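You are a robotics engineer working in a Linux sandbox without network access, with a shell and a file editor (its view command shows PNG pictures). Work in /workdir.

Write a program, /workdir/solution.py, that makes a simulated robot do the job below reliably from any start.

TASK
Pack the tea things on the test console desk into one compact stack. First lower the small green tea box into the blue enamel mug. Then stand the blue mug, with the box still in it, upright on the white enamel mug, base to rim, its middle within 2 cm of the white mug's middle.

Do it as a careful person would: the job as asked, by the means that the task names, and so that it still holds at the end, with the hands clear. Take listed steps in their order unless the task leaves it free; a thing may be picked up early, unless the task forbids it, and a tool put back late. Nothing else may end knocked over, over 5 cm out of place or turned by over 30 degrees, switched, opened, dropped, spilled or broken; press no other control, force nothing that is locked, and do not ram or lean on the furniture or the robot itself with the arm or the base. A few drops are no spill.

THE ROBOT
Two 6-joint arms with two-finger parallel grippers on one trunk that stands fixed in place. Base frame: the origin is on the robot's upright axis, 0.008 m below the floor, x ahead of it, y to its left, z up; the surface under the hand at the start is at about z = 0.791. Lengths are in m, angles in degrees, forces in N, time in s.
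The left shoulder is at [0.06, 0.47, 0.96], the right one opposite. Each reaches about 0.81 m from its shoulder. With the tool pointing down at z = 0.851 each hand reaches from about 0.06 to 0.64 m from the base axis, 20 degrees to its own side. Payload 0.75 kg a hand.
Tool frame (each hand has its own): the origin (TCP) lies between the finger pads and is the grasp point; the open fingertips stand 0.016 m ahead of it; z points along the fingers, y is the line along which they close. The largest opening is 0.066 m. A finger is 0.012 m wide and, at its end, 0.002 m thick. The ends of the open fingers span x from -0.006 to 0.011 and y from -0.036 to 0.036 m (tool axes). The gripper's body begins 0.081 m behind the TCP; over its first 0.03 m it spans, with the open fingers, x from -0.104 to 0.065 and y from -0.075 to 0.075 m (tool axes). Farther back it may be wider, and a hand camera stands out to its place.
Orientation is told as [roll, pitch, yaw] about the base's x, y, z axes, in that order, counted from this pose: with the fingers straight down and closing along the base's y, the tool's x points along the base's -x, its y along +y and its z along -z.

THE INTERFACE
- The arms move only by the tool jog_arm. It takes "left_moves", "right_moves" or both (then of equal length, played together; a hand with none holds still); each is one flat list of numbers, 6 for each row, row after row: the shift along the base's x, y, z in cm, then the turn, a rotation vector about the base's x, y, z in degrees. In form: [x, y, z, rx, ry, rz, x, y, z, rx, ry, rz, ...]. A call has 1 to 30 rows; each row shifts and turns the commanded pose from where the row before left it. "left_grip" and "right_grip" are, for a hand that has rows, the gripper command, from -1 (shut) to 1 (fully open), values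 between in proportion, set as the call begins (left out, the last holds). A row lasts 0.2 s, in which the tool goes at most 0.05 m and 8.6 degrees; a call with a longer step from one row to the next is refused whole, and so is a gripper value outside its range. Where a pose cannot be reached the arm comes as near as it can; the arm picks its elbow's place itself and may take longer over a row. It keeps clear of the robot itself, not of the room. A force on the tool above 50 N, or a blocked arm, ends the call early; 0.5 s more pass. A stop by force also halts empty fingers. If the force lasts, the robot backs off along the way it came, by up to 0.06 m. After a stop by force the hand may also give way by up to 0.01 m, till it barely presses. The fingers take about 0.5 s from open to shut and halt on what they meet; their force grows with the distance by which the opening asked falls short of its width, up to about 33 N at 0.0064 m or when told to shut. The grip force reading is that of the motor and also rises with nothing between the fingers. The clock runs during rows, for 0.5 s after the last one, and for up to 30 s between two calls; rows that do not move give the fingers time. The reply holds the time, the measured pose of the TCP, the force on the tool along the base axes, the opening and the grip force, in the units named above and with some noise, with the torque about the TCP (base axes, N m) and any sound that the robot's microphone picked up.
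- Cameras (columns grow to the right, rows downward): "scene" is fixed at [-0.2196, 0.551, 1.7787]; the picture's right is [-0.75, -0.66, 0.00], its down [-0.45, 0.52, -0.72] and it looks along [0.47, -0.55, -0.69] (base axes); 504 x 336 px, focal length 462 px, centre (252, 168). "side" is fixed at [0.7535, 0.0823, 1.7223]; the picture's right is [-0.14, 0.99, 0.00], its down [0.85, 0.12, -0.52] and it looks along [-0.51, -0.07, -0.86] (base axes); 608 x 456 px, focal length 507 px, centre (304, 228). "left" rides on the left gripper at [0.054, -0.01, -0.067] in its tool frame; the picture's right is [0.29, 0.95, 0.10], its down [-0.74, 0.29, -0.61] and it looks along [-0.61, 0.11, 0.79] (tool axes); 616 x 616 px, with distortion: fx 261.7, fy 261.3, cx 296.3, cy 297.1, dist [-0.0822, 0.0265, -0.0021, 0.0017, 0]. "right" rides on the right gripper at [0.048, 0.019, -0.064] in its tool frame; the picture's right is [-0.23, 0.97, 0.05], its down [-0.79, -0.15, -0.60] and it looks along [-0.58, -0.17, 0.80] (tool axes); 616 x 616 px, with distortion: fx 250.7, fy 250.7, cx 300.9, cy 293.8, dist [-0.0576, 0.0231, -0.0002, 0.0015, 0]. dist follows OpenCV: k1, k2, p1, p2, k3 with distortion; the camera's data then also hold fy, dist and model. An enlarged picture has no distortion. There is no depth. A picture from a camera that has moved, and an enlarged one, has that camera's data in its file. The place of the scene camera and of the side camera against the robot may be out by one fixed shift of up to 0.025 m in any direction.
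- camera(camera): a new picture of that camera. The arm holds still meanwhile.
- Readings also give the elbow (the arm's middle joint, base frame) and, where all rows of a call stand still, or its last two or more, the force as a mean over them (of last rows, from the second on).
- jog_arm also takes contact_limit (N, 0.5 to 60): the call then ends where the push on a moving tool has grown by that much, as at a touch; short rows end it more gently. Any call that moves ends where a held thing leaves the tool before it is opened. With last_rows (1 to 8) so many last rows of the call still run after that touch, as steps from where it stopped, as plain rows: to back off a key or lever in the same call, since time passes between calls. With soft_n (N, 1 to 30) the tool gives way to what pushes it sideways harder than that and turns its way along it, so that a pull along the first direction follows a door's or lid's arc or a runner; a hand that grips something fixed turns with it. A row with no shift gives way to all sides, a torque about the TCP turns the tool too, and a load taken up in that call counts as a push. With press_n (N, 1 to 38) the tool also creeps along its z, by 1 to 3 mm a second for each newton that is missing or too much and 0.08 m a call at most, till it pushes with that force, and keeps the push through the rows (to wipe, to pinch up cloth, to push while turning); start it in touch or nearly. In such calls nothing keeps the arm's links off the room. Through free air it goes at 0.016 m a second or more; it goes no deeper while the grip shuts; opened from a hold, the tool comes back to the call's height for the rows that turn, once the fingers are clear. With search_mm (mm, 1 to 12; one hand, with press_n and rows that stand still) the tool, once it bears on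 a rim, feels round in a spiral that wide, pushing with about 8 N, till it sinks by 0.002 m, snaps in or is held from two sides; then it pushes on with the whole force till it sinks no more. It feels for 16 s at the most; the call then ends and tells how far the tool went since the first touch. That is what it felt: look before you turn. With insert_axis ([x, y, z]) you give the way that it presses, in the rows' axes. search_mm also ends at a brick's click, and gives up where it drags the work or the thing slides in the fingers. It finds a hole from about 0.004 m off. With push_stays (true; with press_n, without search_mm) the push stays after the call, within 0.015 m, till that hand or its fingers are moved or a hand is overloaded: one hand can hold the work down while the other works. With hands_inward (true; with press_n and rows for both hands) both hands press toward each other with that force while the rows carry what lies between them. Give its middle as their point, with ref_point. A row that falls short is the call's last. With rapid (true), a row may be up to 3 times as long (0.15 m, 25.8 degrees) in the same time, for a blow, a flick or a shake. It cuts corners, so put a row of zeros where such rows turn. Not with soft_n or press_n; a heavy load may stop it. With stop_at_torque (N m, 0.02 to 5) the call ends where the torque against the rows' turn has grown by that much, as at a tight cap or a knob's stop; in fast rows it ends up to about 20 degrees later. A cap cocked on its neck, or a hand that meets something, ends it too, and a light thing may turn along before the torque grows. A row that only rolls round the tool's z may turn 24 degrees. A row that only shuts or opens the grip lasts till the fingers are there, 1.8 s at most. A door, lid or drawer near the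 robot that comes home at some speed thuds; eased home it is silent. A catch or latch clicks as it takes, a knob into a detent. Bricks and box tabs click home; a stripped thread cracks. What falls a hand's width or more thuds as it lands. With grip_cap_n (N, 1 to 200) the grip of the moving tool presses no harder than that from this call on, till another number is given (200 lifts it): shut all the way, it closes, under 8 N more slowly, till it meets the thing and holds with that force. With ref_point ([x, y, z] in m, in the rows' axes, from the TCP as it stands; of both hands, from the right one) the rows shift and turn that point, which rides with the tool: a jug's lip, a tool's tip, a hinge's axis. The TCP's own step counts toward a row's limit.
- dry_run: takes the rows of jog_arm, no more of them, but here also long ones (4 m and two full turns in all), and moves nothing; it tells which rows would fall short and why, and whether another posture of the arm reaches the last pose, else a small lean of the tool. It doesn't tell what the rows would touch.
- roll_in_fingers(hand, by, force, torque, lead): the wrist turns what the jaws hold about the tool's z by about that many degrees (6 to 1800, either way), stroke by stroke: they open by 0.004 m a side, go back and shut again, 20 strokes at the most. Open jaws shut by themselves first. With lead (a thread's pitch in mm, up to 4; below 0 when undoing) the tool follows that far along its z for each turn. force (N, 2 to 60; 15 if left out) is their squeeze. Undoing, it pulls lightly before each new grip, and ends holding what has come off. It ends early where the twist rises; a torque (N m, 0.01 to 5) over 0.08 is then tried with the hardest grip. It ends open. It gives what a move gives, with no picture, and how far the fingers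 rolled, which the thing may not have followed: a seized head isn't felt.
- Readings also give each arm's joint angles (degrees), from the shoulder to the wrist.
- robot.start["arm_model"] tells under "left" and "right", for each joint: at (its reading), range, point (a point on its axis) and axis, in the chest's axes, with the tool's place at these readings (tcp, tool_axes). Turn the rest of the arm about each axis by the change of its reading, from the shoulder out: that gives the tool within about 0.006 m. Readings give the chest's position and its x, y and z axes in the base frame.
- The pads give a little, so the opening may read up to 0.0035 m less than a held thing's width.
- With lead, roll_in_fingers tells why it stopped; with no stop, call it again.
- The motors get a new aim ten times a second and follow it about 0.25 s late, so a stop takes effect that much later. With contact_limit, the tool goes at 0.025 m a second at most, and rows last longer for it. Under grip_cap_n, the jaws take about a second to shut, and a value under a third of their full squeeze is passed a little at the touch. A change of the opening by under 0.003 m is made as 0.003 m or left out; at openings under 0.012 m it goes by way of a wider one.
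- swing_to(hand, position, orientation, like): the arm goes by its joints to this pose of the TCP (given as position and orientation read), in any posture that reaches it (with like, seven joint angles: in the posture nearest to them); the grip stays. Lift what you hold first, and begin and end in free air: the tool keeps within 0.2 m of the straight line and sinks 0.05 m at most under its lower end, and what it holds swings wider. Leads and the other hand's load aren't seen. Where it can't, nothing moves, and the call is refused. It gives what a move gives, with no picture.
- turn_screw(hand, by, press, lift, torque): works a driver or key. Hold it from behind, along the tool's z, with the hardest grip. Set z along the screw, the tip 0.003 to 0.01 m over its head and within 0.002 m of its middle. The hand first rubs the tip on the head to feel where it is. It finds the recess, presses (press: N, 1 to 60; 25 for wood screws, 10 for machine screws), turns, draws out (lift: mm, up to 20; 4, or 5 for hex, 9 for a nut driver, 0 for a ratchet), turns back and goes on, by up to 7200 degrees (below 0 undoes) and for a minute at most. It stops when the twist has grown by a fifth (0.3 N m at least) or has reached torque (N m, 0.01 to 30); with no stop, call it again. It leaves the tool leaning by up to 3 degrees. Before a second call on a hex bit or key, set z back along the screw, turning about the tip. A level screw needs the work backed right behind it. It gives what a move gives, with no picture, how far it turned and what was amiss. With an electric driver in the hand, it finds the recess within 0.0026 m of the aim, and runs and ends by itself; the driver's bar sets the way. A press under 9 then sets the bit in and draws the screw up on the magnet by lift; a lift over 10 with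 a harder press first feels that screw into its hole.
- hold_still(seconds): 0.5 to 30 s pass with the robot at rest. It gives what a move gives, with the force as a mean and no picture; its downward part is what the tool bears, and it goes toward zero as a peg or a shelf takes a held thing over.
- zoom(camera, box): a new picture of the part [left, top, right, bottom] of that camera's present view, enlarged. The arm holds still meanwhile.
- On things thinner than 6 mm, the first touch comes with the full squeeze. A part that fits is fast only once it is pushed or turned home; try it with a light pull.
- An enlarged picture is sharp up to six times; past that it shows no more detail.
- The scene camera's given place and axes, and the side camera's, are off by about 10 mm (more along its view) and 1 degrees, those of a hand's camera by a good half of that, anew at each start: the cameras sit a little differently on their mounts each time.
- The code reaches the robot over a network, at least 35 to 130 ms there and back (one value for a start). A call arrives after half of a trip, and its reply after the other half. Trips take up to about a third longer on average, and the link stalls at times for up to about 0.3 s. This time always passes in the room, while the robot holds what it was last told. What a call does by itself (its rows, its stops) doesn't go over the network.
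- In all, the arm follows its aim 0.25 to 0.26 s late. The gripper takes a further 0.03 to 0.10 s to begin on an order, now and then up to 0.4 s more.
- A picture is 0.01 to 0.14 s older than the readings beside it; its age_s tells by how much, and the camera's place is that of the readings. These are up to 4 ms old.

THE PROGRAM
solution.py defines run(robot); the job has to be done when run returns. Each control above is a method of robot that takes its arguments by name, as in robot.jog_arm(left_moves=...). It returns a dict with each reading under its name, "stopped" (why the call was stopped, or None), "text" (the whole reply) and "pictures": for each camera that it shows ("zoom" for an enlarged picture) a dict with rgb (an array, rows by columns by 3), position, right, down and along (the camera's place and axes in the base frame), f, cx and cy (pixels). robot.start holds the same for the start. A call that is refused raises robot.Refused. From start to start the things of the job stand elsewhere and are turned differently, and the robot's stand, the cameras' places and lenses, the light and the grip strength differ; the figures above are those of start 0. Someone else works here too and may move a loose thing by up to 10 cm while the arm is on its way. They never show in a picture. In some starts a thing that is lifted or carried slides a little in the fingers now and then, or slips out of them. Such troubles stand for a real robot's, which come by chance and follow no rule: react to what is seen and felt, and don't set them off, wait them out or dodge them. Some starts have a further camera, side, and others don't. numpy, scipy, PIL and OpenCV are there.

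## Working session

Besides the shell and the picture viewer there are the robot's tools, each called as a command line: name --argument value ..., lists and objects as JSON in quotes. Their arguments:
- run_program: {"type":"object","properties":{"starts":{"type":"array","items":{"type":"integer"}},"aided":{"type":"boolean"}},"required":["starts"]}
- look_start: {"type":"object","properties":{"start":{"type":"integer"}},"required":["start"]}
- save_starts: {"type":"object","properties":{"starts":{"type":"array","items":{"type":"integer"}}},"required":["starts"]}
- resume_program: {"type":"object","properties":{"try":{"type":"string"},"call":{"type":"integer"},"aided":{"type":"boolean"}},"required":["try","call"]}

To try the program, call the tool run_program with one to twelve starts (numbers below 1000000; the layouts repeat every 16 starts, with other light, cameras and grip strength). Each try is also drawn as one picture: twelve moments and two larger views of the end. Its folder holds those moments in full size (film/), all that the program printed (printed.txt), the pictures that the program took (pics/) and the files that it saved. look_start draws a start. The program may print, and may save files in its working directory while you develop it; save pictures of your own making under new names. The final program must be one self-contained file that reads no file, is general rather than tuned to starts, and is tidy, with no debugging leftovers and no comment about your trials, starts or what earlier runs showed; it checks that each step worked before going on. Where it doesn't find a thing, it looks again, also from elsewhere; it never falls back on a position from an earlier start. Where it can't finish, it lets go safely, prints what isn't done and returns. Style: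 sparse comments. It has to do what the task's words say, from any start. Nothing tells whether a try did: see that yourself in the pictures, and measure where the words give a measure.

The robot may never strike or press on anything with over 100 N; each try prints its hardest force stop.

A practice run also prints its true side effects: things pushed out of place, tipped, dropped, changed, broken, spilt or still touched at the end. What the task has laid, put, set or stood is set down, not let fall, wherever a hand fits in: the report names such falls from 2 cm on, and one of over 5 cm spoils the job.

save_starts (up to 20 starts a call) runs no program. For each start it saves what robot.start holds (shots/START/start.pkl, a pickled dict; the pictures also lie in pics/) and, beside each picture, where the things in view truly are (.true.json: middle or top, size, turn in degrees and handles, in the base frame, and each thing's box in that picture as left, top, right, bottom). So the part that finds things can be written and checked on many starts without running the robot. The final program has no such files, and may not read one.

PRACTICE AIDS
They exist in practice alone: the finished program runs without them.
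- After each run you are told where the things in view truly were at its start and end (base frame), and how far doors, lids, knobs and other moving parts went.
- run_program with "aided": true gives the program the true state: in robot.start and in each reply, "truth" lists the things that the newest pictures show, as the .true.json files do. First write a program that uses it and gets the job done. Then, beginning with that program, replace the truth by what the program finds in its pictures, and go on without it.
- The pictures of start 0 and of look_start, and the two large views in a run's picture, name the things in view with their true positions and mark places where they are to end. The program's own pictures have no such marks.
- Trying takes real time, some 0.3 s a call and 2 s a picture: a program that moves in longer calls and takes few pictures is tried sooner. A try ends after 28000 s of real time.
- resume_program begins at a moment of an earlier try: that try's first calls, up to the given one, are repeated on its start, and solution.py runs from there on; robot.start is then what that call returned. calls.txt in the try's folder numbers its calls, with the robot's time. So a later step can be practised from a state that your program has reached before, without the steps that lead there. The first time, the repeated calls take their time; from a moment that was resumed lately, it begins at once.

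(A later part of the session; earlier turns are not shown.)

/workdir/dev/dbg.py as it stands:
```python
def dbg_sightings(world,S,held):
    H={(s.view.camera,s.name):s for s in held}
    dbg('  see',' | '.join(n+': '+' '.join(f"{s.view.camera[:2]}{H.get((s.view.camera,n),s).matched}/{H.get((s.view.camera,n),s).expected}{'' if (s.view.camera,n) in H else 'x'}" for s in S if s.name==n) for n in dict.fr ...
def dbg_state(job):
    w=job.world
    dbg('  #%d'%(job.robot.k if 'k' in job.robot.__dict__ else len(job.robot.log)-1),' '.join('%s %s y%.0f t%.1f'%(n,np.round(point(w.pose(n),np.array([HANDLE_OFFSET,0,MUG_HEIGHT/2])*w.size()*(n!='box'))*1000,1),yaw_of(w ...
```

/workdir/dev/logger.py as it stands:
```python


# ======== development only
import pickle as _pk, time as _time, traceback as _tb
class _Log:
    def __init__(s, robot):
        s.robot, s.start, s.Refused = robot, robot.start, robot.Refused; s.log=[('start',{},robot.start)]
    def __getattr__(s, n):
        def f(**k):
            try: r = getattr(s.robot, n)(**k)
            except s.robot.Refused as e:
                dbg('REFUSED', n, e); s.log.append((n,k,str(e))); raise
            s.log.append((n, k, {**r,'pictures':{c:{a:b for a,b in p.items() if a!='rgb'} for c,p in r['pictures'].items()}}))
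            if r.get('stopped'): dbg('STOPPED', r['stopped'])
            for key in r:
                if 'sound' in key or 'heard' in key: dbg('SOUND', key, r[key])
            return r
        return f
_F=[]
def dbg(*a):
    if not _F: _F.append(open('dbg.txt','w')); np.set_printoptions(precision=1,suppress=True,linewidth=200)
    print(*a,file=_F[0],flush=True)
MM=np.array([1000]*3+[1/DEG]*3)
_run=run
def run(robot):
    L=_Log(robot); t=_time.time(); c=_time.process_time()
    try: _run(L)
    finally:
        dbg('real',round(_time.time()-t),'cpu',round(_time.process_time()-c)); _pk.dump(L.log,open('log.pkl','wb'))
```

run_program --starts '[18,19,23,30]' --aided true

```text
start 18: the program ran to its end; ended at 343 s after 314 calls; force stops 1, the hardest at 50 N; side effects: mug tipped; tea tin was dropped, not set down; picture: runs/012_start18/film.png
truly, at the start (base frame, m): small tea box middle [0.459, 0.099, 0.744], turned 169.0 degrees; enamel mug middle [0.267, 0.041, 0.742], turned -53.0 degrees; enamel mug middle [0.268, -0.205, 0.742], turned 19.0 degrees; lid middle [0.419, 0.261, 0.879], turned -125.0 degrees; glass tea flask middle [0.419, 0.261, 0.797], turned -125.0 degrees; keyboard middle [0.43, -0.233, 0.717], turned -86.0 degrees; test console line selector middle [0.583, -0.327, 0.818], turned to 60.0 degrees (shut 0.0, open 120.0)
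truly, at the end (base frame, m): small tea box middle [0.253, 0.15, 0.721], turned -135.0 degrees; enamel mug middle [0.286, 0.037, 0.737], turned -35.0 degrees; enamel mug middle [0.268, -0.205, 0.742], turned 19.0 degrees; lid middle [0.432, 0.258, 0.879], turned -122.0 degrees; glass tea flask middle [0.432, 0.258, 0.797], turned -125.0 degrees; tied red test lead middle [0.3, -0.508, 0.711], turned -61.0 degrees; keyboard middle [0.43, -0.233, 0.717], turned -86.0 degrees; test console line selector middle [0.583, -0.327, 0.818], turned to 60.0 degrees (shut 0.0, open 120.0)
truly, parts that move: test console line selector turns from 0 (shut) to 120 (open) degrees: 60 at the start, 60 to 60 on the way, 60 at the end
Starting over: let go on purpose
Starting over: stopped in row 5 (left hand): the held thing left the tool; the commanded pose is now the measured one
Starting over: stopped in row 7 (left hand): the held thing left the tool; the commanded pose is now the measured one
Putting the tea box back for a new hold.
Trying again: stopped in row 4 (left hand): the arm was blocked (forearm on something outside); the commanded pose is now the measured one
Putting the tea box back for a new hold.
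Trying again: stopped in row 5 (left hand): the force on the tool passed its limit at 50 N (the readings are from after the stop); the commanded pose is now the measured one
Putting the tea box back for a new hold.
Trying again: stopped in row 3 (left hand): the arm was blocked (forearm on something outside); the commanded pose is now the measured one
Putting the tea box back for a new hold.
Trying again: stopped in row 4 (left hand): the arm was blocked (forearm on something outside); the commanded pose is now the measured one
Putting the tea box back for a new hold.
Trying again: stopped in row 4 (left hand): the arm was blocked (forearm on something outside); the commanded pose is now the measured one
Putting the tea box back for a new hold.
Starting over: stopped in row 9 (left hand): the held thing left the tool; the commanded pose is now the measured one
Starting over: no safe way to move the tea box was found
Starting over: no safe way to move the tea box was found
Starting over: no safe way to move the tea box was found
Not done: the tea box is in the blue mug
Not done: the blue mug stands on the white mug

start 19: the program ran to its end; ended at 345 s after 314 calls; force stops 0; side effects: mug tipped; mug was dropped, not set down; tea tin was dropped, not set down; picture: runs/012_start19/film.png
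truly, at the start (base frame, m): small tea box middle [0.494, 0.059, 0.74], turned 142.0 degrees; enamel mug middle [0.326, 0.02, 0.737], turned -46.0 degrees; enamel mug middle [0.295, -0.13, 0.737], turned -155.0 degrees; lid middle [0.521, 0.25, 0.876], turned -142.0 degrees; glass tea flask middle [0.521, 0.25, 0.794], turned -142.0 degrees; keyboard middle [0.49, -0.238, 0.711], turned -91.0 degrees; test console line selector middle [0.609, -0.343, 0.814], turned to 60.0 degrees (shut 0.0, open 120.0)
truly, at the end (base frame, m): small tea box middle [0.434, 0.059, 0.726], turned -88.0 degrees; enamel mug middle [0.211, 0.382, 0.033], turned -145.0 degrees; enamel mug middle [0.295, -0.13, 0.737], turned -155.0 degrees; tied red test lead middle [0.367, -0.461, 0.707], turned -18.0 degrees; tied black test lead middle [0.351, -0.642, 0.707], turned -179.0 degrees; computer mouse middle [0.472, -0.574, 0.719], turned -132.0 degrees; lid middle [0.521, 0.25, 0.876], turned -142.0 degrees; test console clear button middle [0.606, -0.549, 0.804], slid to -0.0 (shut 0.0, open 0.004); test console print button middle [0.607, -0.493, 0.804], slid to -0.0 (shut 0.0, open 0.004)
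truly, parts that move: test console line selector turns from 0 (shut) to 120 (open) degrees: 60 at the start, 60 to 60 on the way, 60 at the end; test console clear button slides from 0 (shut) to 4 (open) mm: -0 at the start, -0 to -0 on the way, -0 at the end; test console print button slides from 0 (shut) to 4 (open) mm: -0 at the start, -0 to -0 on the way, -0 at the end
Starting over: let go on purpose
Trying again: the tea box or the blue mug is not where it was expected
Trying again: the blue mug can't be seen
Trying again: the blue mug can't be seen
Trying again: the blue mug can't be seen
Putting the tea box back for a new hold.
Starting over: the blue mug can't be seen
Starting over: the blue mug can't be seen
Starting over: the blue mug can't be seen
Not done: the tea box is in the blue mug
Not done: the blue mug stands on the white mug

start 23: the program ran to its end; ended at 90 s after 81 calls; force stops 0; side effects: tea tin was dropped, not set down; picture: runs/012_start23/film.png
truly, at the start (base frame, m): small tea box middle [0.47, 0.191, 0.851], turned -179.0 degrees; enamel mug middle [0.329, 0.147, 0.849], turned -58.0 degrees; enamel mug middle [0.361, -0.175, 0.849], turned 178.0 degrees; lid middle [0.48, 0.39, 1.005], turned -130.0 degrees; glass tea flask middle [0.48, 0.39, 0.912], turned -130.0 degrees; four hundred kilopascal pressure transmitter middle [0.608, 0.295, 0.851], turned 177.0 degrees; keyboard middle [0.52, -0.169, 0.82], turned -85.0 degrees
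truly, at the end (base frame, m): small tea box middle [0.468, 0.127, 0.825], turned -94.0 degrees; enamel mug middle [0.329, 0.147, 0.849], turned -58.0 degrees; enamel mug middle [0.361, -0.175, 0.849], turned 178.0 degrees; lid middle [0.48, 0.39, 1.005], turned -130.0 degrees; glass tea flask middle [0.48, 0.39, 0.912], turned -130.0 degrees; tied red test lead middle [0.381, -0.535, 0.814], turned -16.0 degrees; keyboard middle [0.52, -0.17, 0.82], turned -85.0 degrees; four hundred kilopascal pressure transmitter middle [0.608, 0.295, 0.851], turned 177.0 degrees
Starting over: let go on purpose
Starting over: no safe way to move the tea box was found
Starting over: no safe way to move the tea box was found
Starting over: no safe way to move the tea box was found
Not done: the tea box is in the blue mug
Not done: the blue mug stands on the white mug

start 30: the program ran to its end; ended at 364 s after 290 calls; force stops 0; side effects: mug tipped; tea tin is still touched; mug is still touched; mug was dropped, not set down; picture: runs/012_start30/film.png
truly, at the start (base frame, m): small tea box middle [0.534, 0.107, 0.846], turned -109.0 degrees; enamel mug middle [0.334, 0.049, 0.843], turned -44.0 degrees; enamel mug middle [0.321, -0.116, 0.843], turned -174.0 degrees; lid middle [0.544, 0.359, 0.987], turned -134.0 degrees; glass tea flask middle [0.544, 0.359, 0.9], turned -134.0 degrees; tied red test lead middle [0.357, -0.329, 0.809], turned -120.0 degrees; keyboard middle [0.55, -0.186, 0.815], turned -89.0 degrees; test console line selector middle [0.654, -0.193, 0.93], turned to 60.0 degrees (shut 0.0, open 120.0)
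truly, at the end (base frame, m): small tea box middle [0.091, 0.093, 0.169], turned -127.0 degrees; enamel mug middle [0.227, 0.062, 0.855], turned -165.0 degrees; enamel mug middle [0.321, -0.116, 0.843], turned -174.0 degrees; tied black test lead middle [0.394, -0.569, 0.809], turned -16.0 degrees; tied red test lead middle [0.357, -0.329, 0.809], turned -120.0 degrees; lid middle [0.544, 0.359, 0.987], turned -134.0 degrees; computer mouse middle [0.528, -0.494, 0.82], turned -122.0 degrees; glass tea flask middle [0.544, 0.359, 0.9], turned -134.0 degrees; clipboard middle [0.404, -0.805, 0.81], turned -9.0 degrees; test console all stop button middle [0.661, -0.496, 0.919], slid to -0.0 (shut 0.0, open 0.004)
truly, parts that move: test console line selector turns from 0 (shut) to 120 (open) degrees: 60 at the start, 60 to 60 on the way, 60 at the end; test console log button slides from 0 (shut) to 4 (open) mm: -0 at the start, -0 to -0 on the way, -0 at the end; test console print button slides from 0 (shut) to 4 (open) mm: -0 at the start, -0 to -0 on the way, -0 at the end; test console clear button slides from 0 (shut) to 4 (open) mm: -0 at the start, -0 to -0 on the way, -0 at the end; test console all stop button slides from 0 (shut) to 4 (open) mm: -0 at the start, -0 to -0 on the way, -0 at the end
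Starting over: let go on purpose
Starting over: the tea box is not where it was expected
Starting over: let go on purpose
Starting over: the blue mug and the tea box can't be seen
Starting over: the blue mug and the tea box can't be seen
Starting over: the blue mug and the tea box can't be seen
Not done: the tea box is in the blue mug
Not done: the blue mug stands on the white mug
```

```bash
cd /workdir && ls && wc -l src/*.py && cat build.sh && cat src/a_geometry.py
```

```text
__pycache__
build.sh
dev
pics
runs
shots
solution.py
src
start0
summ.py
  217 src/a_geometry.py
  258 src/b_vision.py
  387 src/c_world.py
  138 src/d_motion.py
  266 src/e_plan.py
  292 src/f_task.py
 1558 total
cd /workdir
if [ "$1" = final ]; then cat src/*.py | grep -v '#D$' > solution.py; else cat src/*.py $1 dev/dbg.py dev/logger.py > solution.py; fi
python3 -m py_compile solution.py
"""Lower the tea box into the blue mug, then stand the blue mug on the white mug.

Outline models of the things are fitted to every camera that sees them. A Kalman filter joins
these fits and learns on the way how far the cameras and the arms are from their readings.
"""
import contextlib
import itertools
from collections import namedtuple

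import cv2
import numpy as np
from scipy.ndimage import gaussian_filter1d, maximum_filter1d
from scipy.optimize import minimize
from scipy.spatial import ConvexHull, cKDTree
from scipy.spatial.transform import Rotation

DEG = np.pi / 180
HANDS = ("left", "right")
SIDE = {"left": 1, "right": -1}
OTHER = {"left": "right", "right": "left"}
UP = np.array([0.0, 0.0, 1.0])
TOOL_DOWN = np.diag([-1.0, 1.0, -1.0])
FULL_OPENING = 0.066

# Proportions of the things at size 1; the size itself is measured.
MUG_HEIGHT, STACK_STEP = 0.0842, 0.08
RIM_RADIUS, RIM_LEVEL, RIM_WIDTH = 0.0452, 0.084, 0.0027
WALL_OUTER, WALL_INNER, MUG_FLOOR = 0.0435, 0.0408, 0.006
HANDLE_OFFSET = 0.016
HANDLE = np.array([[51, 0, 73], [55, 0, 74], [64, 0, 74], [72, 0, 69], [76.5, 0, 60], [76, 0, 50], [71, 0, 40],
                   [63, 0, 31], [52, 0, 24]]) / 1000
BOX_HALF = np.array([0.0292, 0.0186, 0.0451])
FLASK_RADIUS, FLASK_HEIGHT = 0.033, 0.215
DESK_HEIGHT = 0.78
PANEL_LEAN = 11 * DEG


# ---------------------------------------------------------------- geometry

def turn(vector):
    return cv2.Rodrigues(np.asarray(vector, float))[0]


def about(axis, angle):
    """Rotation matrices about a coordinate axis; the angle may be an array."""
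    angle = np.asarray(angle, float)
    i, j = (axis + 1) % 3, (axis + 2) % 3
    R = np.zeros(angle.shape + (3, 3))
    R[..., axis, axis] = 1
    R[..., i, i] = R[..., j, j] = np.cos(angle)
    R[..., j, i] = np.sin(angle)
    R[..., i, j] = -R[..., j, i]
    return R


def frame(position=(0, 0, 0), R=np.eye(3)):
    position = np.asarray(position, float)
    T = np.zeros(np.broadcast_shapes(position.shape[:-1], R.shape[:-2]) + (4, 4))
    T[..., :3, :3], T[..., :3, 3], T[..., 3, 3] = R, position, 1
    return T


def inverse(T):
    return np.linalg.inv(T)


def apply(T, points):
    return points @ np.swapaxes(T[..., :3, :3], -1, -2) + T[..., None, :3, 3]


def point(T, local):
    return T[..., :3, :3] @ np.asarray(local, float) + T[..., :3, 3]


def shifted(T, by):
    return frame(T[..., :3, 3] + by, T[..., :3, :3])


def nudge(T, by):
    return frame(T[:3, 3] + by[:3], turn(by[3:]) @ T[:3, :3])


def gap(A, B):
    """The nudge that takes pose B to pose A."""
    return np.r_[A[:3, 3] - B[:3, 3], Rotation.from_matrix(A[:3, :3] @ B[:3, :3].T).as_rotvec()]


def norm(v):
    return np.linalg.norm(v, axis=-1)


def unit(v):
    return v / np.maximum(norm(v), 1e-12)[..., None]


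def wrap(angle):
    return (angle + np.pi) % (2 * np.pi) - np.pi


def yaw_of(T):
    return np.arctan2(T[..., 1, 0], T[..., 0, 0])


def tilt_of(T):
    return np.arccos(np.clip(T[2, 2], -1, 1))


def ring(radius, z, count):
    a = np.arange(count) * 2 * np.pi / count
    return np.stack([radius * np.cos(a), radius * np.sin(a), np.full(count, z)], 1)


def corners(low, high):
    return np.array(list(itertools.product(*zip(low, high))), float)


def spread(across, up, tilt, yaw):
    return np.array([across, across, up, tilt * DEG, tilt * DEG, yaw * DEG])


class Solid:
    """A convex body, for clearances and for what hides what."""

    def __init__(self, vertices):
        self.hull = ConvexHull(vertices)
        self.planes = np.unique(self.hull.equations.round(6), axis=0)

    def points(self, step):
        ends = self.hull.points[self.hull.simplices[:, [0, 1, 1, 2, 2, 0]]].reshape(-1, 2, 3)
        return np.unique(np.concatenate([np.linspace(a, b, int(norm(b - a) / step) + 2) for a, b in ends]).round(5), axis=0)

    def distance(self, points):
        return (points @ self.planes[:, :3].T + self.planes[:, 3]).max(-1)

    def blocks(self, eye, points, margin):
        start = self.planes[:, :3] @ eye + self.planes[:, 3] - margin
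        slope = (points - eye) @ self.planes[:, :3].T
        cross = -start / np.where(np.abs(slope) < 1e-12, 1e-12, slope)
        return np.where(slope < 0, cross, 0).max(-1).clip(0) < np.where(slope >= 0, cross, 1).min(-1).clip(None, 1)


def block(low, high):
    return Solid(corners(low, high))


def post(radius, height):
    return Solid(np.r_[ring(radius, 0, 12), ring(radius, height, 12)])


# ---------------------------------------------------------------- the robot's body

FINGER_TIP = np.array([[7.2, 0, 16.6], [-2.5, 0, 16.6], [7.2, 2.2, 16.6], [-2.5, 2.2, 16.6]]) / 1000
FINGER_KNEE = np.array([[19.3, 5.8, -41], [-23, 5.8, -41], [19.3, 26.8, -41], [-23, 26.8, -41]]) / 1000
FINGER_ROOT = corners((-0.027, 0.006, -0.076), (0.028, 0.036, -0.05))
FINGERS = {side: [Solid(np.r_[FINGER_KNEE, end] * (1, side, 1)) for end in (FINGER_TIP, FINGER_ROOT)] for side in (-1, 1)}
BRACKET = np.array([[-102, 24, -81], [-119, 24, -125], [-75, 24, -145], [-60, 24, -97], [-30, 14, -100], [-30, 14, -135]]) / 1000
PALM = [Solid(np.r_[corners((-0.021, -0.076, -0.095), (0.021, 0.076, -0.074)),
                    corners((-0.035, -0.012, -0.095), (0.035, 0.012, -0.074))]),
        Solid(np.r_[BRACKET, BRACKET * (1, -1, 1)]),
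        block((-0.034, -0.034, -0.225), (0.034, 0.034, -0.095))]
HAND_CAMERA = block((-0.012, -0.012, -0.024), (0.012, 0.012, 0.002))
LINK = block((-0.032, -0.036, -0.02), (0.032, 0.036, 0.3))
STAND = block((-0.2, -0.62, 0.79), (0.2, 0.62, 0.835))


def hand_solids(tool, opening):
    fingers = [(tool @ frame((0, side * opening / 2, 0)), solid) for side in (-1, 1) for solid in FINGERS[side]]
    return fingers + [(tool, solid) for solid in PALM]


class Arm:
    """Kinematics of one arm, from the model in the start reading."""

    def __init__(self, hand, start):
        model = start["arm_model"][hand]
        points = np.array(model["point"])
        self.hand = hand
        self.signs = np.where([1, 0, 0, 1, 0, 1], np.sign(model["axis"][0][2]), 1)
        self.limits = np.sort(np.delete(model["range"], 2, 0) * DEG * self.signs[:, None], 1)
        self.shoulder = points[1] + start["chest position"]
        upper = points[3] - points[1]
        self.upper, self.fore = norm(upper), norm(points[5] - points[3])
        self.tool = norm(model["tcp"] - points[5])
        self.crank = np.arctan2(np.cross(model["axis"][1], UP) @ upper, upper[2]) - model["at"][1] * DEG

    def joints(self, reading):
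        return np.delete(reading[self.hand + "_joint angles"], 2) * DEG * self.signs

    def links(self, q):
        """Frames of the upper arm, the forearm and the tool."""
        base = about(2, q[..., 0])
        upper = frame(self.shoulder, base @ about(1, q[..., 1] + self.crank))
        fore = frame(point(upper, self.upper * UP), base @ about(1, q[..., 1] + q[..., 2]))
        R = fore[..., :3, :3] @ about(2, q[..., 3]) @ about(1, q[..., 4]) @ about(2, q[..., 5])
        return upper, fore, frame(point(fore, self.fore * UP) + self.tool * R[..., 2], R)

    def forward(self, q):
        return self.links(q)[2]

    def solve(self, T):
        """Elbow-up joint angles for tool poses, and the reach that is left over."""
        wrist = point(T, -self.tool * UP) - self.shoulder
        a, b, d = self.upper, self.fore, norm(wrist)
        heading = np.arctan2(wrist[..., 1], wrist[..., 0])
        lean = np.arctan2(norm(wrist[..., :2]), wrist[..., 2]) - np.arccos(np.clip((a * a + d * d - b * b) / (2 * a * d), -1, 1))
        fore = lean + np.arccos(np.clip((d * d - a * a - b * b) / (2 * a * b), -1, 1))
        W = np.swapaxes(about(2, heading) @ about(1, fore), -1, -2) @ T[..., :3, :3]
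        q = np.stack([heading, lean - self.crank, fore - lean + self.crank, np.arctan2(W[..., 1, 2], W[..., 0, 2]),
                      np.arccos(np.clip(W[..., 2, 2], -1, 1)), np.arctan2(W[..., 2, 1], -W[..., 2, 0])], -1)
        return q, a + b - d


def read_pose(reading, hand):
    R = Rotation.from_euler("xyz", reading[hand + "_orientation"], degrees=True).as_matrix()
    return frame(reading[hand + "_position"], R @ TOOL_DOWN)
```

```bash
cd /workdir && cat src/d_motion.py src/e_plan.py
```

```text
# ---------------------------------------------------------------- moving and looking

FRICTION = np.array([0.15, 0.95, 0.55, 0.1, 0.25, 0.1]) * DEG
LOOKOUTS = np.array([[-45, -45, 130, 0, 65, 0], [-25, -35, 112, 0, 78, 25], [-65, -10, 88, 0, 88, -20],
                     [15, -45, 130, 0, 80, 45]]) * DEG
STANDBYS = np.array(list(itertools.product((-72, -58, -45, -30, -10, 15), [-45], [130], [0], (40, 52, 65, 78), [0]))) * DEG


class Setback(Exception):
    """A step did not go as planned."""


def mirrored(hand, postures):
    return postures * np.where([1, 0, 0, 1, 0, 1], SIDE[hand], 1)


class Body:
    """The robot's arms and cameras, worked through the estimate of the scene."""

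    def __init__(self, robot):
        self.robot, self.world = robot, World(robot.start)
        self.whole = {camera: View(camera, picture) for camera, picture in robot.start["pictures"].items()}
        self.command = {hand: read_pose(robot.start, hand) for hand in HANDS}
        self.lag = {hand: np.array([-FRICTION, FRICTION]) for hand in HANDS}

    def joints(self, hand):
        return self.world.arms[hand].solve(read_pose(self.world.reading, hand))[0]

    def note(self, hand, reading):
        before = self.joints(hand)
        self.world.reading = reading
        travel = min(1.0, np.abs(self.joints(hand) - before).max() / (30 * DEG))
        self.world.loosen(hand + " joints", np.array([0.05, 0.05, 0.1, 0.3, 0.3, 0.2, 0, 0]) * DEG * np.sqrt(travel))
        self.world.loosen(hand + " play", PLAY * np.sqrt(0.1 + travel))

    def jog(self, hand, poses, **options):
        rows = []
        for pose in poses:
            step = gap(pose, self.command[hand])
            parts = int(max(norm(step[:3]) / 0.045, norm(step[3:]) / (8 * DEG))) + 1
            rows += [np.r_[step[:3] * 100, step[3:] / DEG] / parts] * parts
            self.command[hand] = pose
        for first in range(0, len(rows), 30):
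            reply = self.robot.jog_arm(**{hand + "_moves": np.ravel(rows[first:first + 30]).tolist()}, **options)
            self.note(hand, reply)
            if reply["stopped"]:
                self.command[hand] = read_pose(reply, hand)
                raise Setback(reply["stopped"])

    def follow(self, hand, path):
        """Go along joint readings, leading each joint by the lag that its friction causes."""
        lag, start = self.lag[hand], self.joints(hand)
        senses, trail = [], start
        for q in path:
            trail = np.clip(trail, q - 0.06 * DEG, q + 0.06 * DEG)
            senses.append((q - trail) / (0.06 * DEG))
        aims = np.array(path) + lag.mean(0) + np.array(senses) * (lag[1] - lag[0]) / 2
        self.jog(hand, self.world.arms[hand].forward(np.r_[aims, aims[-1:], aims[-1:]]))
        end = self.joints(hand)
        for j in np.flatnonzero(np.abs(senses[-1]) > 0.99):
            side = int(senses[-1][j] > 0)
            short = np.clip(path[-1][j] - end[j], -0.7 * DEG, 0.7 * DEG)
            lag[side, j] += 0.8 * short
            lag[1 - side, j] += 0.3 * short
        lag[:] = lag.mean(0) + np.outer((-0.5, 0.5), np.clip(lag[1] - lag[0], 0.6 * FRICTION, 3.5 * FRICTION))

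    def joints_for(self, hand, poses):
        """The joint readings at which the tool truly has these poses."""
        play = self.world.value(hand + " play")
        q, spare = self.world.arms[hand].solve(np.array([nudge(pose, -play) for pose in poses]))
        if spare.min() < 0.002:
            raise Setback("a place is out of reach")
        return np.array([each - self.world.joint_error(hand, each) for each in q])

    def line(self, hand, target, step=0.02):
        start = self.world.tool(hand)
        way = gap(target, start)
        count = int(max(norm(way[:3]), 0.2 * norm(way[3:])) / step) + 1
        self.follow(hand, self.joints_for(hand, [nudge(start, way * (k + 1) / count) for k in range(count)]))

    def sweep(self, hand, *goals):
        path = [self.joints(hand)]
        for goal in goals:
            count = int(np.max(np.abs(goal - path[-1]) / (np.array([3.5, 4, 5, 7, 6, 8]) * DEG))) + 1
            path += list(np.linspace(path[-1], goal, count + 1)[1:])
        self.follow(hand, path[1:])

    def settle(self, hand, target, tolerance=0.0012):
        for _ in range(5):
            error = gap(target, self.world.tool(hand))
            if norm(error[:3]) + 0.05 * norm(error[3:]) < tolerance:
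                break
            self.line(hand, target)

    def anchor(self, hand):
        """Give the arm an absolute command where it stands, so that its command is known."""
        pose = self.world.arms[hand].forward(self.joints(hand) + self.lag[hand].mean(0))
        angles = Rotation.from_matrix(pose[:3, :3] @ TOOL_DOWN).as_euler("xyz", degrees=True)
        try:
            self.note(hand, self.robot.swing_to(hand=hand, position=pose[:3, 3].tolist(), orientation=angles.tolist(),
                                                like=list(self.world.reading[hand + "_joint angles"])))
        except self.robot.Refused:
            return
        self.command[hand] = pose

    def grip(self, hand, opening, **options):
        order = float(np.clip(2 * opening / FULL_OPENING - 1, -1, 1))
        self.jog(hand, [self.command[hand]] * 7, **{hand + "_grip": order}, **options)

    def picture(self, camera):
        self.whole[camera] = View(camera, self.robot.camera(camera=camera)["pictures"][camera])
        return self.whole[camera]

    def pictures(self):
        return [self.picture(camera) for camera in list(self.whole)]

    def close_up(self, camera, names):
        """An enlarged picture of the things, or None where this camera has them out of view."""
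        world, whole = self.world, self.whole[camera]
        eye = world.tool(camera) @ world.mount(camera) if camera in HANDS else world.camera(whole)
        hulls = [apply(inverse(eye) @ world.pose(name), BOX_VERTICES * 1.3 if name == "box" else
                       np.r_[ring(0.06, 0, 12), ring(0.085, 0.075, 12), ring(0.06, 0.1, 12)]) for name in names]
        pixels = [p for p in map(whole.pixels, hulls) if whole.shows(p).mean() > 0.25]
        if not pixels:
            return None
        limit = np.array([whole.width, whole.height])
        pixels = np.concatenate(pixels).clip(0, limit)
        share = max((np.ptp(pixels, axis=0) / limit).max(), 1 / 6)
        if share > 0.7:
            return self.picture(camera)
        corner = np.clip((pixels.min(0) + pixels.max(0) - share * limit) / 2, 0, (1 - share) * limit)
        box = [int(v) for v in np.r_[corner, corner + share * limit]]
        return View(camera, self.robot.zoom(camera=camera, box=box)["pictures"]["zoom"])

    def close_ups(self, names):
        return [view for view in (self.close_up(camera, names) for camera in self.whole) if view]


# ---------------------------------------------------------------- planning

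CLUTTER_HEIGHT = 0.03
PAD = np.array([0.002, 0.0, 0.009])
BOX_DEPTH, RIM_DEPTH = 0.024, 0.018
ROOM = {"box": 0.022, "blue": 0.013}
RELEASE = {"box": 0.007, "blue": 0.012}
RISE = {"box": MUG_HEIGHT + 0.032, "blue": 0.052}
HOVER = 0.05

PALM_POINTS = np.concatenate([solid.points(step) for solid, step in zip(PALM, (0.045, 0.05, 0.07))])
FOREARM_POINTS = LINK.points(0.1)
MUG_POINTS = np.r_[ring(WALL_OUTER, 0, 10), ring(RIM_RADIUS, MUG_HEIGHT, 10), HANDLE[2::2]]

# tool: the tool in the thing's axes before it shuts; held: the thing in the tool's axes after it.
Grasp = namedtuple("Grasp", "tool held width cost")
Plan = namedtuple("Plan", "cost hand grasp goal")


def finger_points(opening, count=5):
    finger = np.linspace(FINGER_TIP, FINGER_KNEE, count).reshape(-1, 3) + (0, opening / 2, 0)
    return np.r_[finger, finger * (1, -1, 1)]


def open_for(name, grasp):
    return min(grasp.width + ROOM[name], FULL_OPENING)


def arm_points(world, hand, tools, extra=np.zeros((0, 3))):
    """Points on the hand's body and the forearm, and extra ones that ride with the tool."""
    arm = world.arms[hand]
    local = np.r_[PALM_POINTS, apply(world.mount(hand), HAND_CAMERA.hull.points), extra]
    return np.concatenate([apply(tools, local), apply(arm.links(arm.solve(tools)[0])[1], FOREARM_POINTS)], -2)


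def thing_points(world, name):
    return (corners(-BOX_HALF, BOX_HALF) if name == "box" else MUG_POINTS) * world.size(name)


def box_distance(world, points):
    pose = world.pose("box")
    return (np.abs((points - pose[:3, 3]) @ pose[:3, :3]) - BOX_HALF * world.size("box")).max(-1)


def clearance(world, points, things, floor=CLUTTER_HEIGHT):
    """Least distance of each set of points from the furniture, the flask and the named things."""
    size = world.size()

    def upright(foot, radius, height):
        return np.maximum(norm(points[..., :2] - foot[:2]) - radius * size, points[..., 2] - foot[2] - height * size)

    gaps = [points[..., 2] - world.desk() - floor, (world.panel[:3, 3] - points) @ world.panel[:3, 0], STAND.distance(points)]
    gaps += [upright(foot, FLASK_RADIUS, FLASK_HEIGHT) for foot in world.flasks]
    for name in things:
        pose = world.pose(name)
        if name == "box":
            gaps.append(box_distance(world, points))
        else:
            gaps += [upright(pose[:3, 3], RIM_RADIUS, MUG_HEIGHT), upright(point(pose, (0.064 * size, 0, 0)), 0.017, 0.078)]
    return np.min(gaps, axis=(0, -1))


def barrier(value, easy, hard):
    """A cost that begins where a value falls under `easy` and forbids going under `hard`."""
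    return np.where(value < hard, np.inf, np.maximum((easy - value) / (easy - hard), 0) ** 2)


def backed_off(tool, rise):
    way = UP - tool[..., :3, 2]
    return shifted(tool, rise * way / way[..., 2:])


def posture_cost(world, hand, tools, things):
    # Near full stretch the joints' friction reads as a force large enough to stop the arm.
    arm = world.arms[hand]
    q, spare = arm.solve(tools)
    slack = np.minimum(q - arm.limits[:, 0], arm.limits[:, 1] - q).min(-1)
    cost = 14 * barrier(spare, 0.07, 0.01) + 3 * barrier(slack, 25 * DEG, 8 * DEG) + 2 * barrier(q[..., 4], 35 * DEG, 12 * DEG)
    cost += 4 * barrier(-tools[..., 2, 2], 1.05, 0.5)
    able = np.isfinite(cost)
    points = arm_points(world, hand, tools[able])
    cost[able] += 14 * barrier(clearance(world, points, things, 0.015), 0.03, 0.002)
    cost[able] += 3 * barrier(points[..., 2].min(-1) - world.desk(), 0.12, 0.015)
    return cost


def pick_costs(world, hand, name, grasps):
    tools = world.pose(name) @ np.array([grasp.tool for grasp in grasps])
    cost = np.maximum(*(posture_cost(world, hand, backed_off(tools, rise), world.things) for rise in (0, HOVER)))
    fingers = apply(tools, np.array([finger_points(open_for(name, grasp)) for grasp in grasps]))
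    cost += 6 * barrier(clearance(world, fingers, world.apart_from(name), -0.01), 0.015, -0.002)
    return cost + [grasp.cost for grasp in grasps]


def place_costs(world, hand, name, helds, goals):
    """Cost of each way of holding a thing (rows) at each goal (columns)."""
    tools = goals @ inverse(np.array(helds))[:, None]
    return np.maximum(*(posture_cost(world, hand, shifted(tools, rise * UP), world.apart_from(name)) for rise in (0, RISE[name])))


def onward_costs(world, name, grasps, starts, goals, goal_costs):
    """Cost of taking a thing with each grasp (rows) from each pose (columns) to its best goal."""
    helds = [grasp.held for grasp in grasps]
    costs = [place_costs(world, hand, name, helds, starts)
             + (place_costs(world, hand, name, helds, goals) + goal_costs).min(1, keepdims=True) for hand in HANDS]
    return np.min(costs, axis=0) + [[grasp.cost] for grasp in grasps]


def plan_transfer(world, name, grasps, goals, goal_costs):
    plans = []
    for grasp in grasps:
        variants = askew_grasps(world, grasp) if name == "box" else [grasp]
        for hand in HANDS:
            pick = pick_costs(world, hand, name, variants)
            place = place_costs(world, hand, name, [grasp.held], goals)[0] + goal_costs
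            plans.append(Plan(pick.min() + place.min(), hand, variants[pick.argmin()], goals[place.argmin()]))
    return min(plans, key=lambda plan: plan.cost)


def pinch(contact, closing, pitch):
    """The tool pose with the pads at a point, closing along a line and leaning about it."""
    across = unit(np.cross(closing, -UP))
    R = np.stack([across, closing, np.cross(across, closing)], 1) @ about(1, pitch)
    return frame(contact - R @ PAD, R)


def release_height(world, held, width):
    """How far over the mug's floor the box is when the fingers, deeper in it, could not open."""
    size = world.size()
    fingers = apply(inverse(held), finger_points(width + RELEASE["box"], 60)) / size + (MUG_FLOOR + BOX_HALF[2]) * UP
    return size * (MUG_HEIGHT - fingers[norm(fingers[:, :2]) > WALL_INNER - 0.0028, 2].min(initial=1))


def box_grasps(world):
    """Grasps near the box's upper end, or near either end if it lies."""
    pose, half, grasps = world.pose("box"), BOX_HALF * world.size("box"), []
    ends = [end for end in (pose, pose @ frame(R=about(0, np.pi))) if end[2, 2] > -0.3]
    for end, axis, sign, pitch in itertools.product(ends, (0, 1), (1, -1), np.arange(-56, 57, 7) * DEG):
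        if abs(end[2, axis]) < 0.72:
            depth = BOX_DEPTH * np.cos(pitch) * (1 if axis == 1 else 0.72)
            tool = pinch(point(end, (half[2] - depth) * UP), sign * end[:3, axis], pitch)
            held, width = inverse(tool) @ end, 2 * half[axis]
            cost = 3 * (axis == 0) + 4 * barrier(-release_height(world, held, width), 0, -0.016)
            grasps.append(Grasp(inverse(pose) @ tool, held, width, cost))
    return grasps


def askew_grasps(world, grasp):
    """Variants of a grasp for tight places; the box turns square to the fingers as they shut."""
    pose, fingers = world.pose("box"), finger_points(open_for("box", grasp), 12)
    roll, twist = np.array(list(itertools.product((0, -6, 6, -13, 13), (0, -10, 10, -20, 20)))).T
    twists = Rotation.from_rotvec(np.outer(twist, (pose @ grasp.tool)[2, :3]), degrees=True).as_matrix()
    tools = grasp.tool @ frame(PAD, about(0, roll * DEG) @ twists) @ frame(-PAD)
    for _ in range(3):
        gaps = box_distance(world, apply(pose @ tools, fingers)).reshape(len(tools), 2, -1).min(-1)
        tools = tools @ frame(np.diff(gaps) * (0, 0.5, 0))
    costs = grasp.cost + 0.04 * roll ** 2 + 0.015 * twist ** 2 + 6 * barrier(gaps.mean(1), 0.009, 0.002)
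    return [grasp._replace(tool=tool, cost=cost) for tool, cost in zip(tools, costs)]


def rim_pinch(size, sign, pitch):
    """The tool, in a mug's axes, shut as far as the curved wall lets it; and its opening then."""
    tool = pinch((MUG_HEIGHT * size - RIM_DEPTH * np.cos(pitch) ** 2) * UP, np.array([sign, 0.0, 0.0]), pitch)
    edges = np.linspace(FINGER_TIP[:2], FINGER_KNEE[:2], 20)
    face = apply(tool, np.linspace(edges[:, 0], edges[:, 1], 5).reshape(-1, 3))
    face = face[face[:, 2] < MUG_HEIGHT * size]
    shifts = np.linspace(-0.02, 0.02, 41)
    along, toe = face[:, 1] + shifts[:, None], np.abs(face[:, 0])
    inner = (np.sqrt(np.maximum((WALL_INNER * size) ** 2 - along ** 2, 0)) + toe).min(1)
    outer = (np.sqrt(np.maximum((WALL_OUTER * size) ** 2 - along ** 2, 0)) - toe).max(1)
    k = (outer - inner).argmin()
    return shifted(tool, ((inner[k] + outer[k]) / 2, shifts[k], 0)), outer[k] - inner[k]


def rim_grasps(world, angles):
    """Grasps of the blue mug's wall, at these angles from its handle."""
    pinches = [rim_pinch(world.size(), sign, pitch) for sign in (1, -1) for pitch in np.arange(-45, 46, 9) * DEG]
    grasps = []
    for angle, (tool, width) in itertools.product(angles, pinches):
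        tool = frame(R=about(2, angle)) @ tool
        to_handle = norm(apply(tool, finger_points(width + ROOM["blue"], 8))[:, None] - HANDLE * world.size()).min()
        grasps.append(Grasp(tool, inverse(tool), width, 3 * barrier(to_handle, 0.035, 0.014) + 300 * width))
    return grasps


def rim_grasps_beside_box(world):
    blue, grasps = world.pose("blue"), []
    for grasp in rim_grasps(world, yaw_of(inverse(blue) @ world.pose("box")) + np.array([78, 90, 102, -78, -90, -102]) * DEG):
        room = box_distance(world, apply(blue @ grasp.tool, finger_points(grasp.width + ROOM["blue"], 12))).min()
        grasps.append(grasp._replace(cost=grasp.cost + 8 * barrier(room, 0.004, -0.02)))
    return grasps


def stack_goals(world):
    """Poses of the blue mug on the white one; with the handles in line, so are the mugs' middles."""
    turns = np.arange(-48, 49, 12) * DEG
    return world.pose("white") @ frame(STACK_STEP * world.size() * UP, about(2, turns)), 4 * turns ** 2


def box_goals(world):
    """Poses of the box in the blue mug, rated by how well the mug can be taken beside it afterwards."""
    blue, angles = world.pose("blue"), np.arange(24) * 15 * DEG
    later = onward_costs(world, "blue", rim_grasps(world, angles + np.pi / 2), blue[None], *stack_goals(world))
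    centre = (MUG_FLOOR * world.size() + BOX_HALF[2] * world.size("box")) * UP
    return blue @ frame(centre, about(2, angles)), np.tile(later.reshape(2, 12, -1).min((0, 2)).clip(None, 14), 2)


def relay_goals(world, views, name, grasps, goals, goal_costs):
    """Poses on the bare desk, on the way to a thing's goals, from which it can be taken anew."""
    way = np.linspace(world.pose(name)[:3, 3], goals[0, :3, 3], 7)[:5] * (1, 1, 0) + world.desk() * UP
    spots = [way[0]] + [spot for spot in way[1:] if is_bare(world, views, spot)]
    height = BOX_HALF[2] * world.size("box") if name == "box" else 0
    poses = [frame(spot + height * UP, about(2, np.arange(12) * 30 * DEG)) for spot in spots]
    later = np.concatenate([onward_costs(world, name, grasps, each, goals, goal_costs).min(0) for each in poses])
    poses = np.concatenate(poses)
    room = clearance(world, apply(poses, thing_points(world, name)), world.apart_from(name), -1)
    return poses, later + 5 * barrier(room, 0.04, 0.012)


def plan_route(world, hand, goal):
    """Tool poses along the clearest of some arched ways to a goal; a load stays level on it."""
    arm, start, load = world.arms[hand], world.tool(hand), world.borne_by(hand)
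    first, last = arm.solve(np.array([start, goal]))[0]
    count = int(np.clip(12 + 40 * norm(goal[:3, 3] - start[:3, 3]) + 4 * np.abs(last - first).max(), 12, 27))
    share = np.linspace(0, 1, count)[:, None]
    progress = share * share * (3 - 2 * share)
    R = arm.forward(first + progress * (last - first))[:, :3, :3]
    if load:
        ups = unit(start[2, :3] + progress * (goal[2, :3] - start[2, :3]))
        R = np.array([turn(np.cross(each @ up, UP)) @ each for each, up in zip(R, ups)])
    straight = start[:3, 3] + progress * (goal[:3, 3] - start[:3, 3])
    sideways = unit(np.cross(UP, goal[:3, 3] - start[:3, 3]))
    riding = [apply(inverse(start) @ world.pose(name), thing_points(world, name)) for name in load]
    riding = np.concatenate(riding + [finger_points(world.opening(hand))])

    def cost(route):
        q, spare = arm.solve(route)
        if np.abs(np.diff(q, axis=0)).max() > 45 * DEG or spare.min() < min(0.02, spare[0], spare[-1]) - 0.003:
            return np.inf
        clear = clearance(world, arm_points(world, hand, route, riding), world.apart_from(hand))
        if (q < arm.limits[:, 0]).any() or (q > arm.limits[:, 1]).any() or clear.min() < min(0.004, clear[0], clear[-1]) - 0.004:
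            return np.inf
        length, tightest = norm(np.diff(route[:, :3, 3], axis=0)).sum(), min(clear.min(), 0.015)
        return length - 100 * tightest + 2500 * np.mean((0.045 - clear).clip(0) ** 2 + (0.045 - spare).clip(0) ** 2)

    routes = [frame(straight + np.sin(np.pi * share) * (up * UP + side * sideways - back * world.panel[:3, 0]), R)
              for up in (0, 0.03, 0.06, 0.1, 0.15, 0.22) for side in (0, -0.04, 0.04, -0.1, 0.1) for back in (0, 0.04, 0.1)]
    best = min(routes, key=cost)
    if not np.isfinite(cost(best)):
        raise Setback("no clear way was found")
    dbg("route", hand, clearance(world, arm_points(world, hand, best, riding), world.apart_from(hand))[::2].round(3) * 1000)  #D
    return best


def room_at(world, hand, posts, route):
    """How clear an idle arm is in each posture of the furniture and of the other arm on its route."""
    def cloud(hand, tools):
        return arm_points(world, hand, tools, np.r_[finger_points(FULL_OPENING), ring(0.08, 0.03, 8)])

    tools = world.arms[hand].forward(posts)
    room = cKDTree(cloud(OTHER[hand], route).reshape(-1, 3)).query(cloud(hand, tools), distance_upper_bound=0.1)[0].min(-1)
    if world.panel is None:
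        return room
    return np.minimum(room, clearance(world, arm_points(world, hand, tools, finger_points(FULL_OPENING)), world.things))
```

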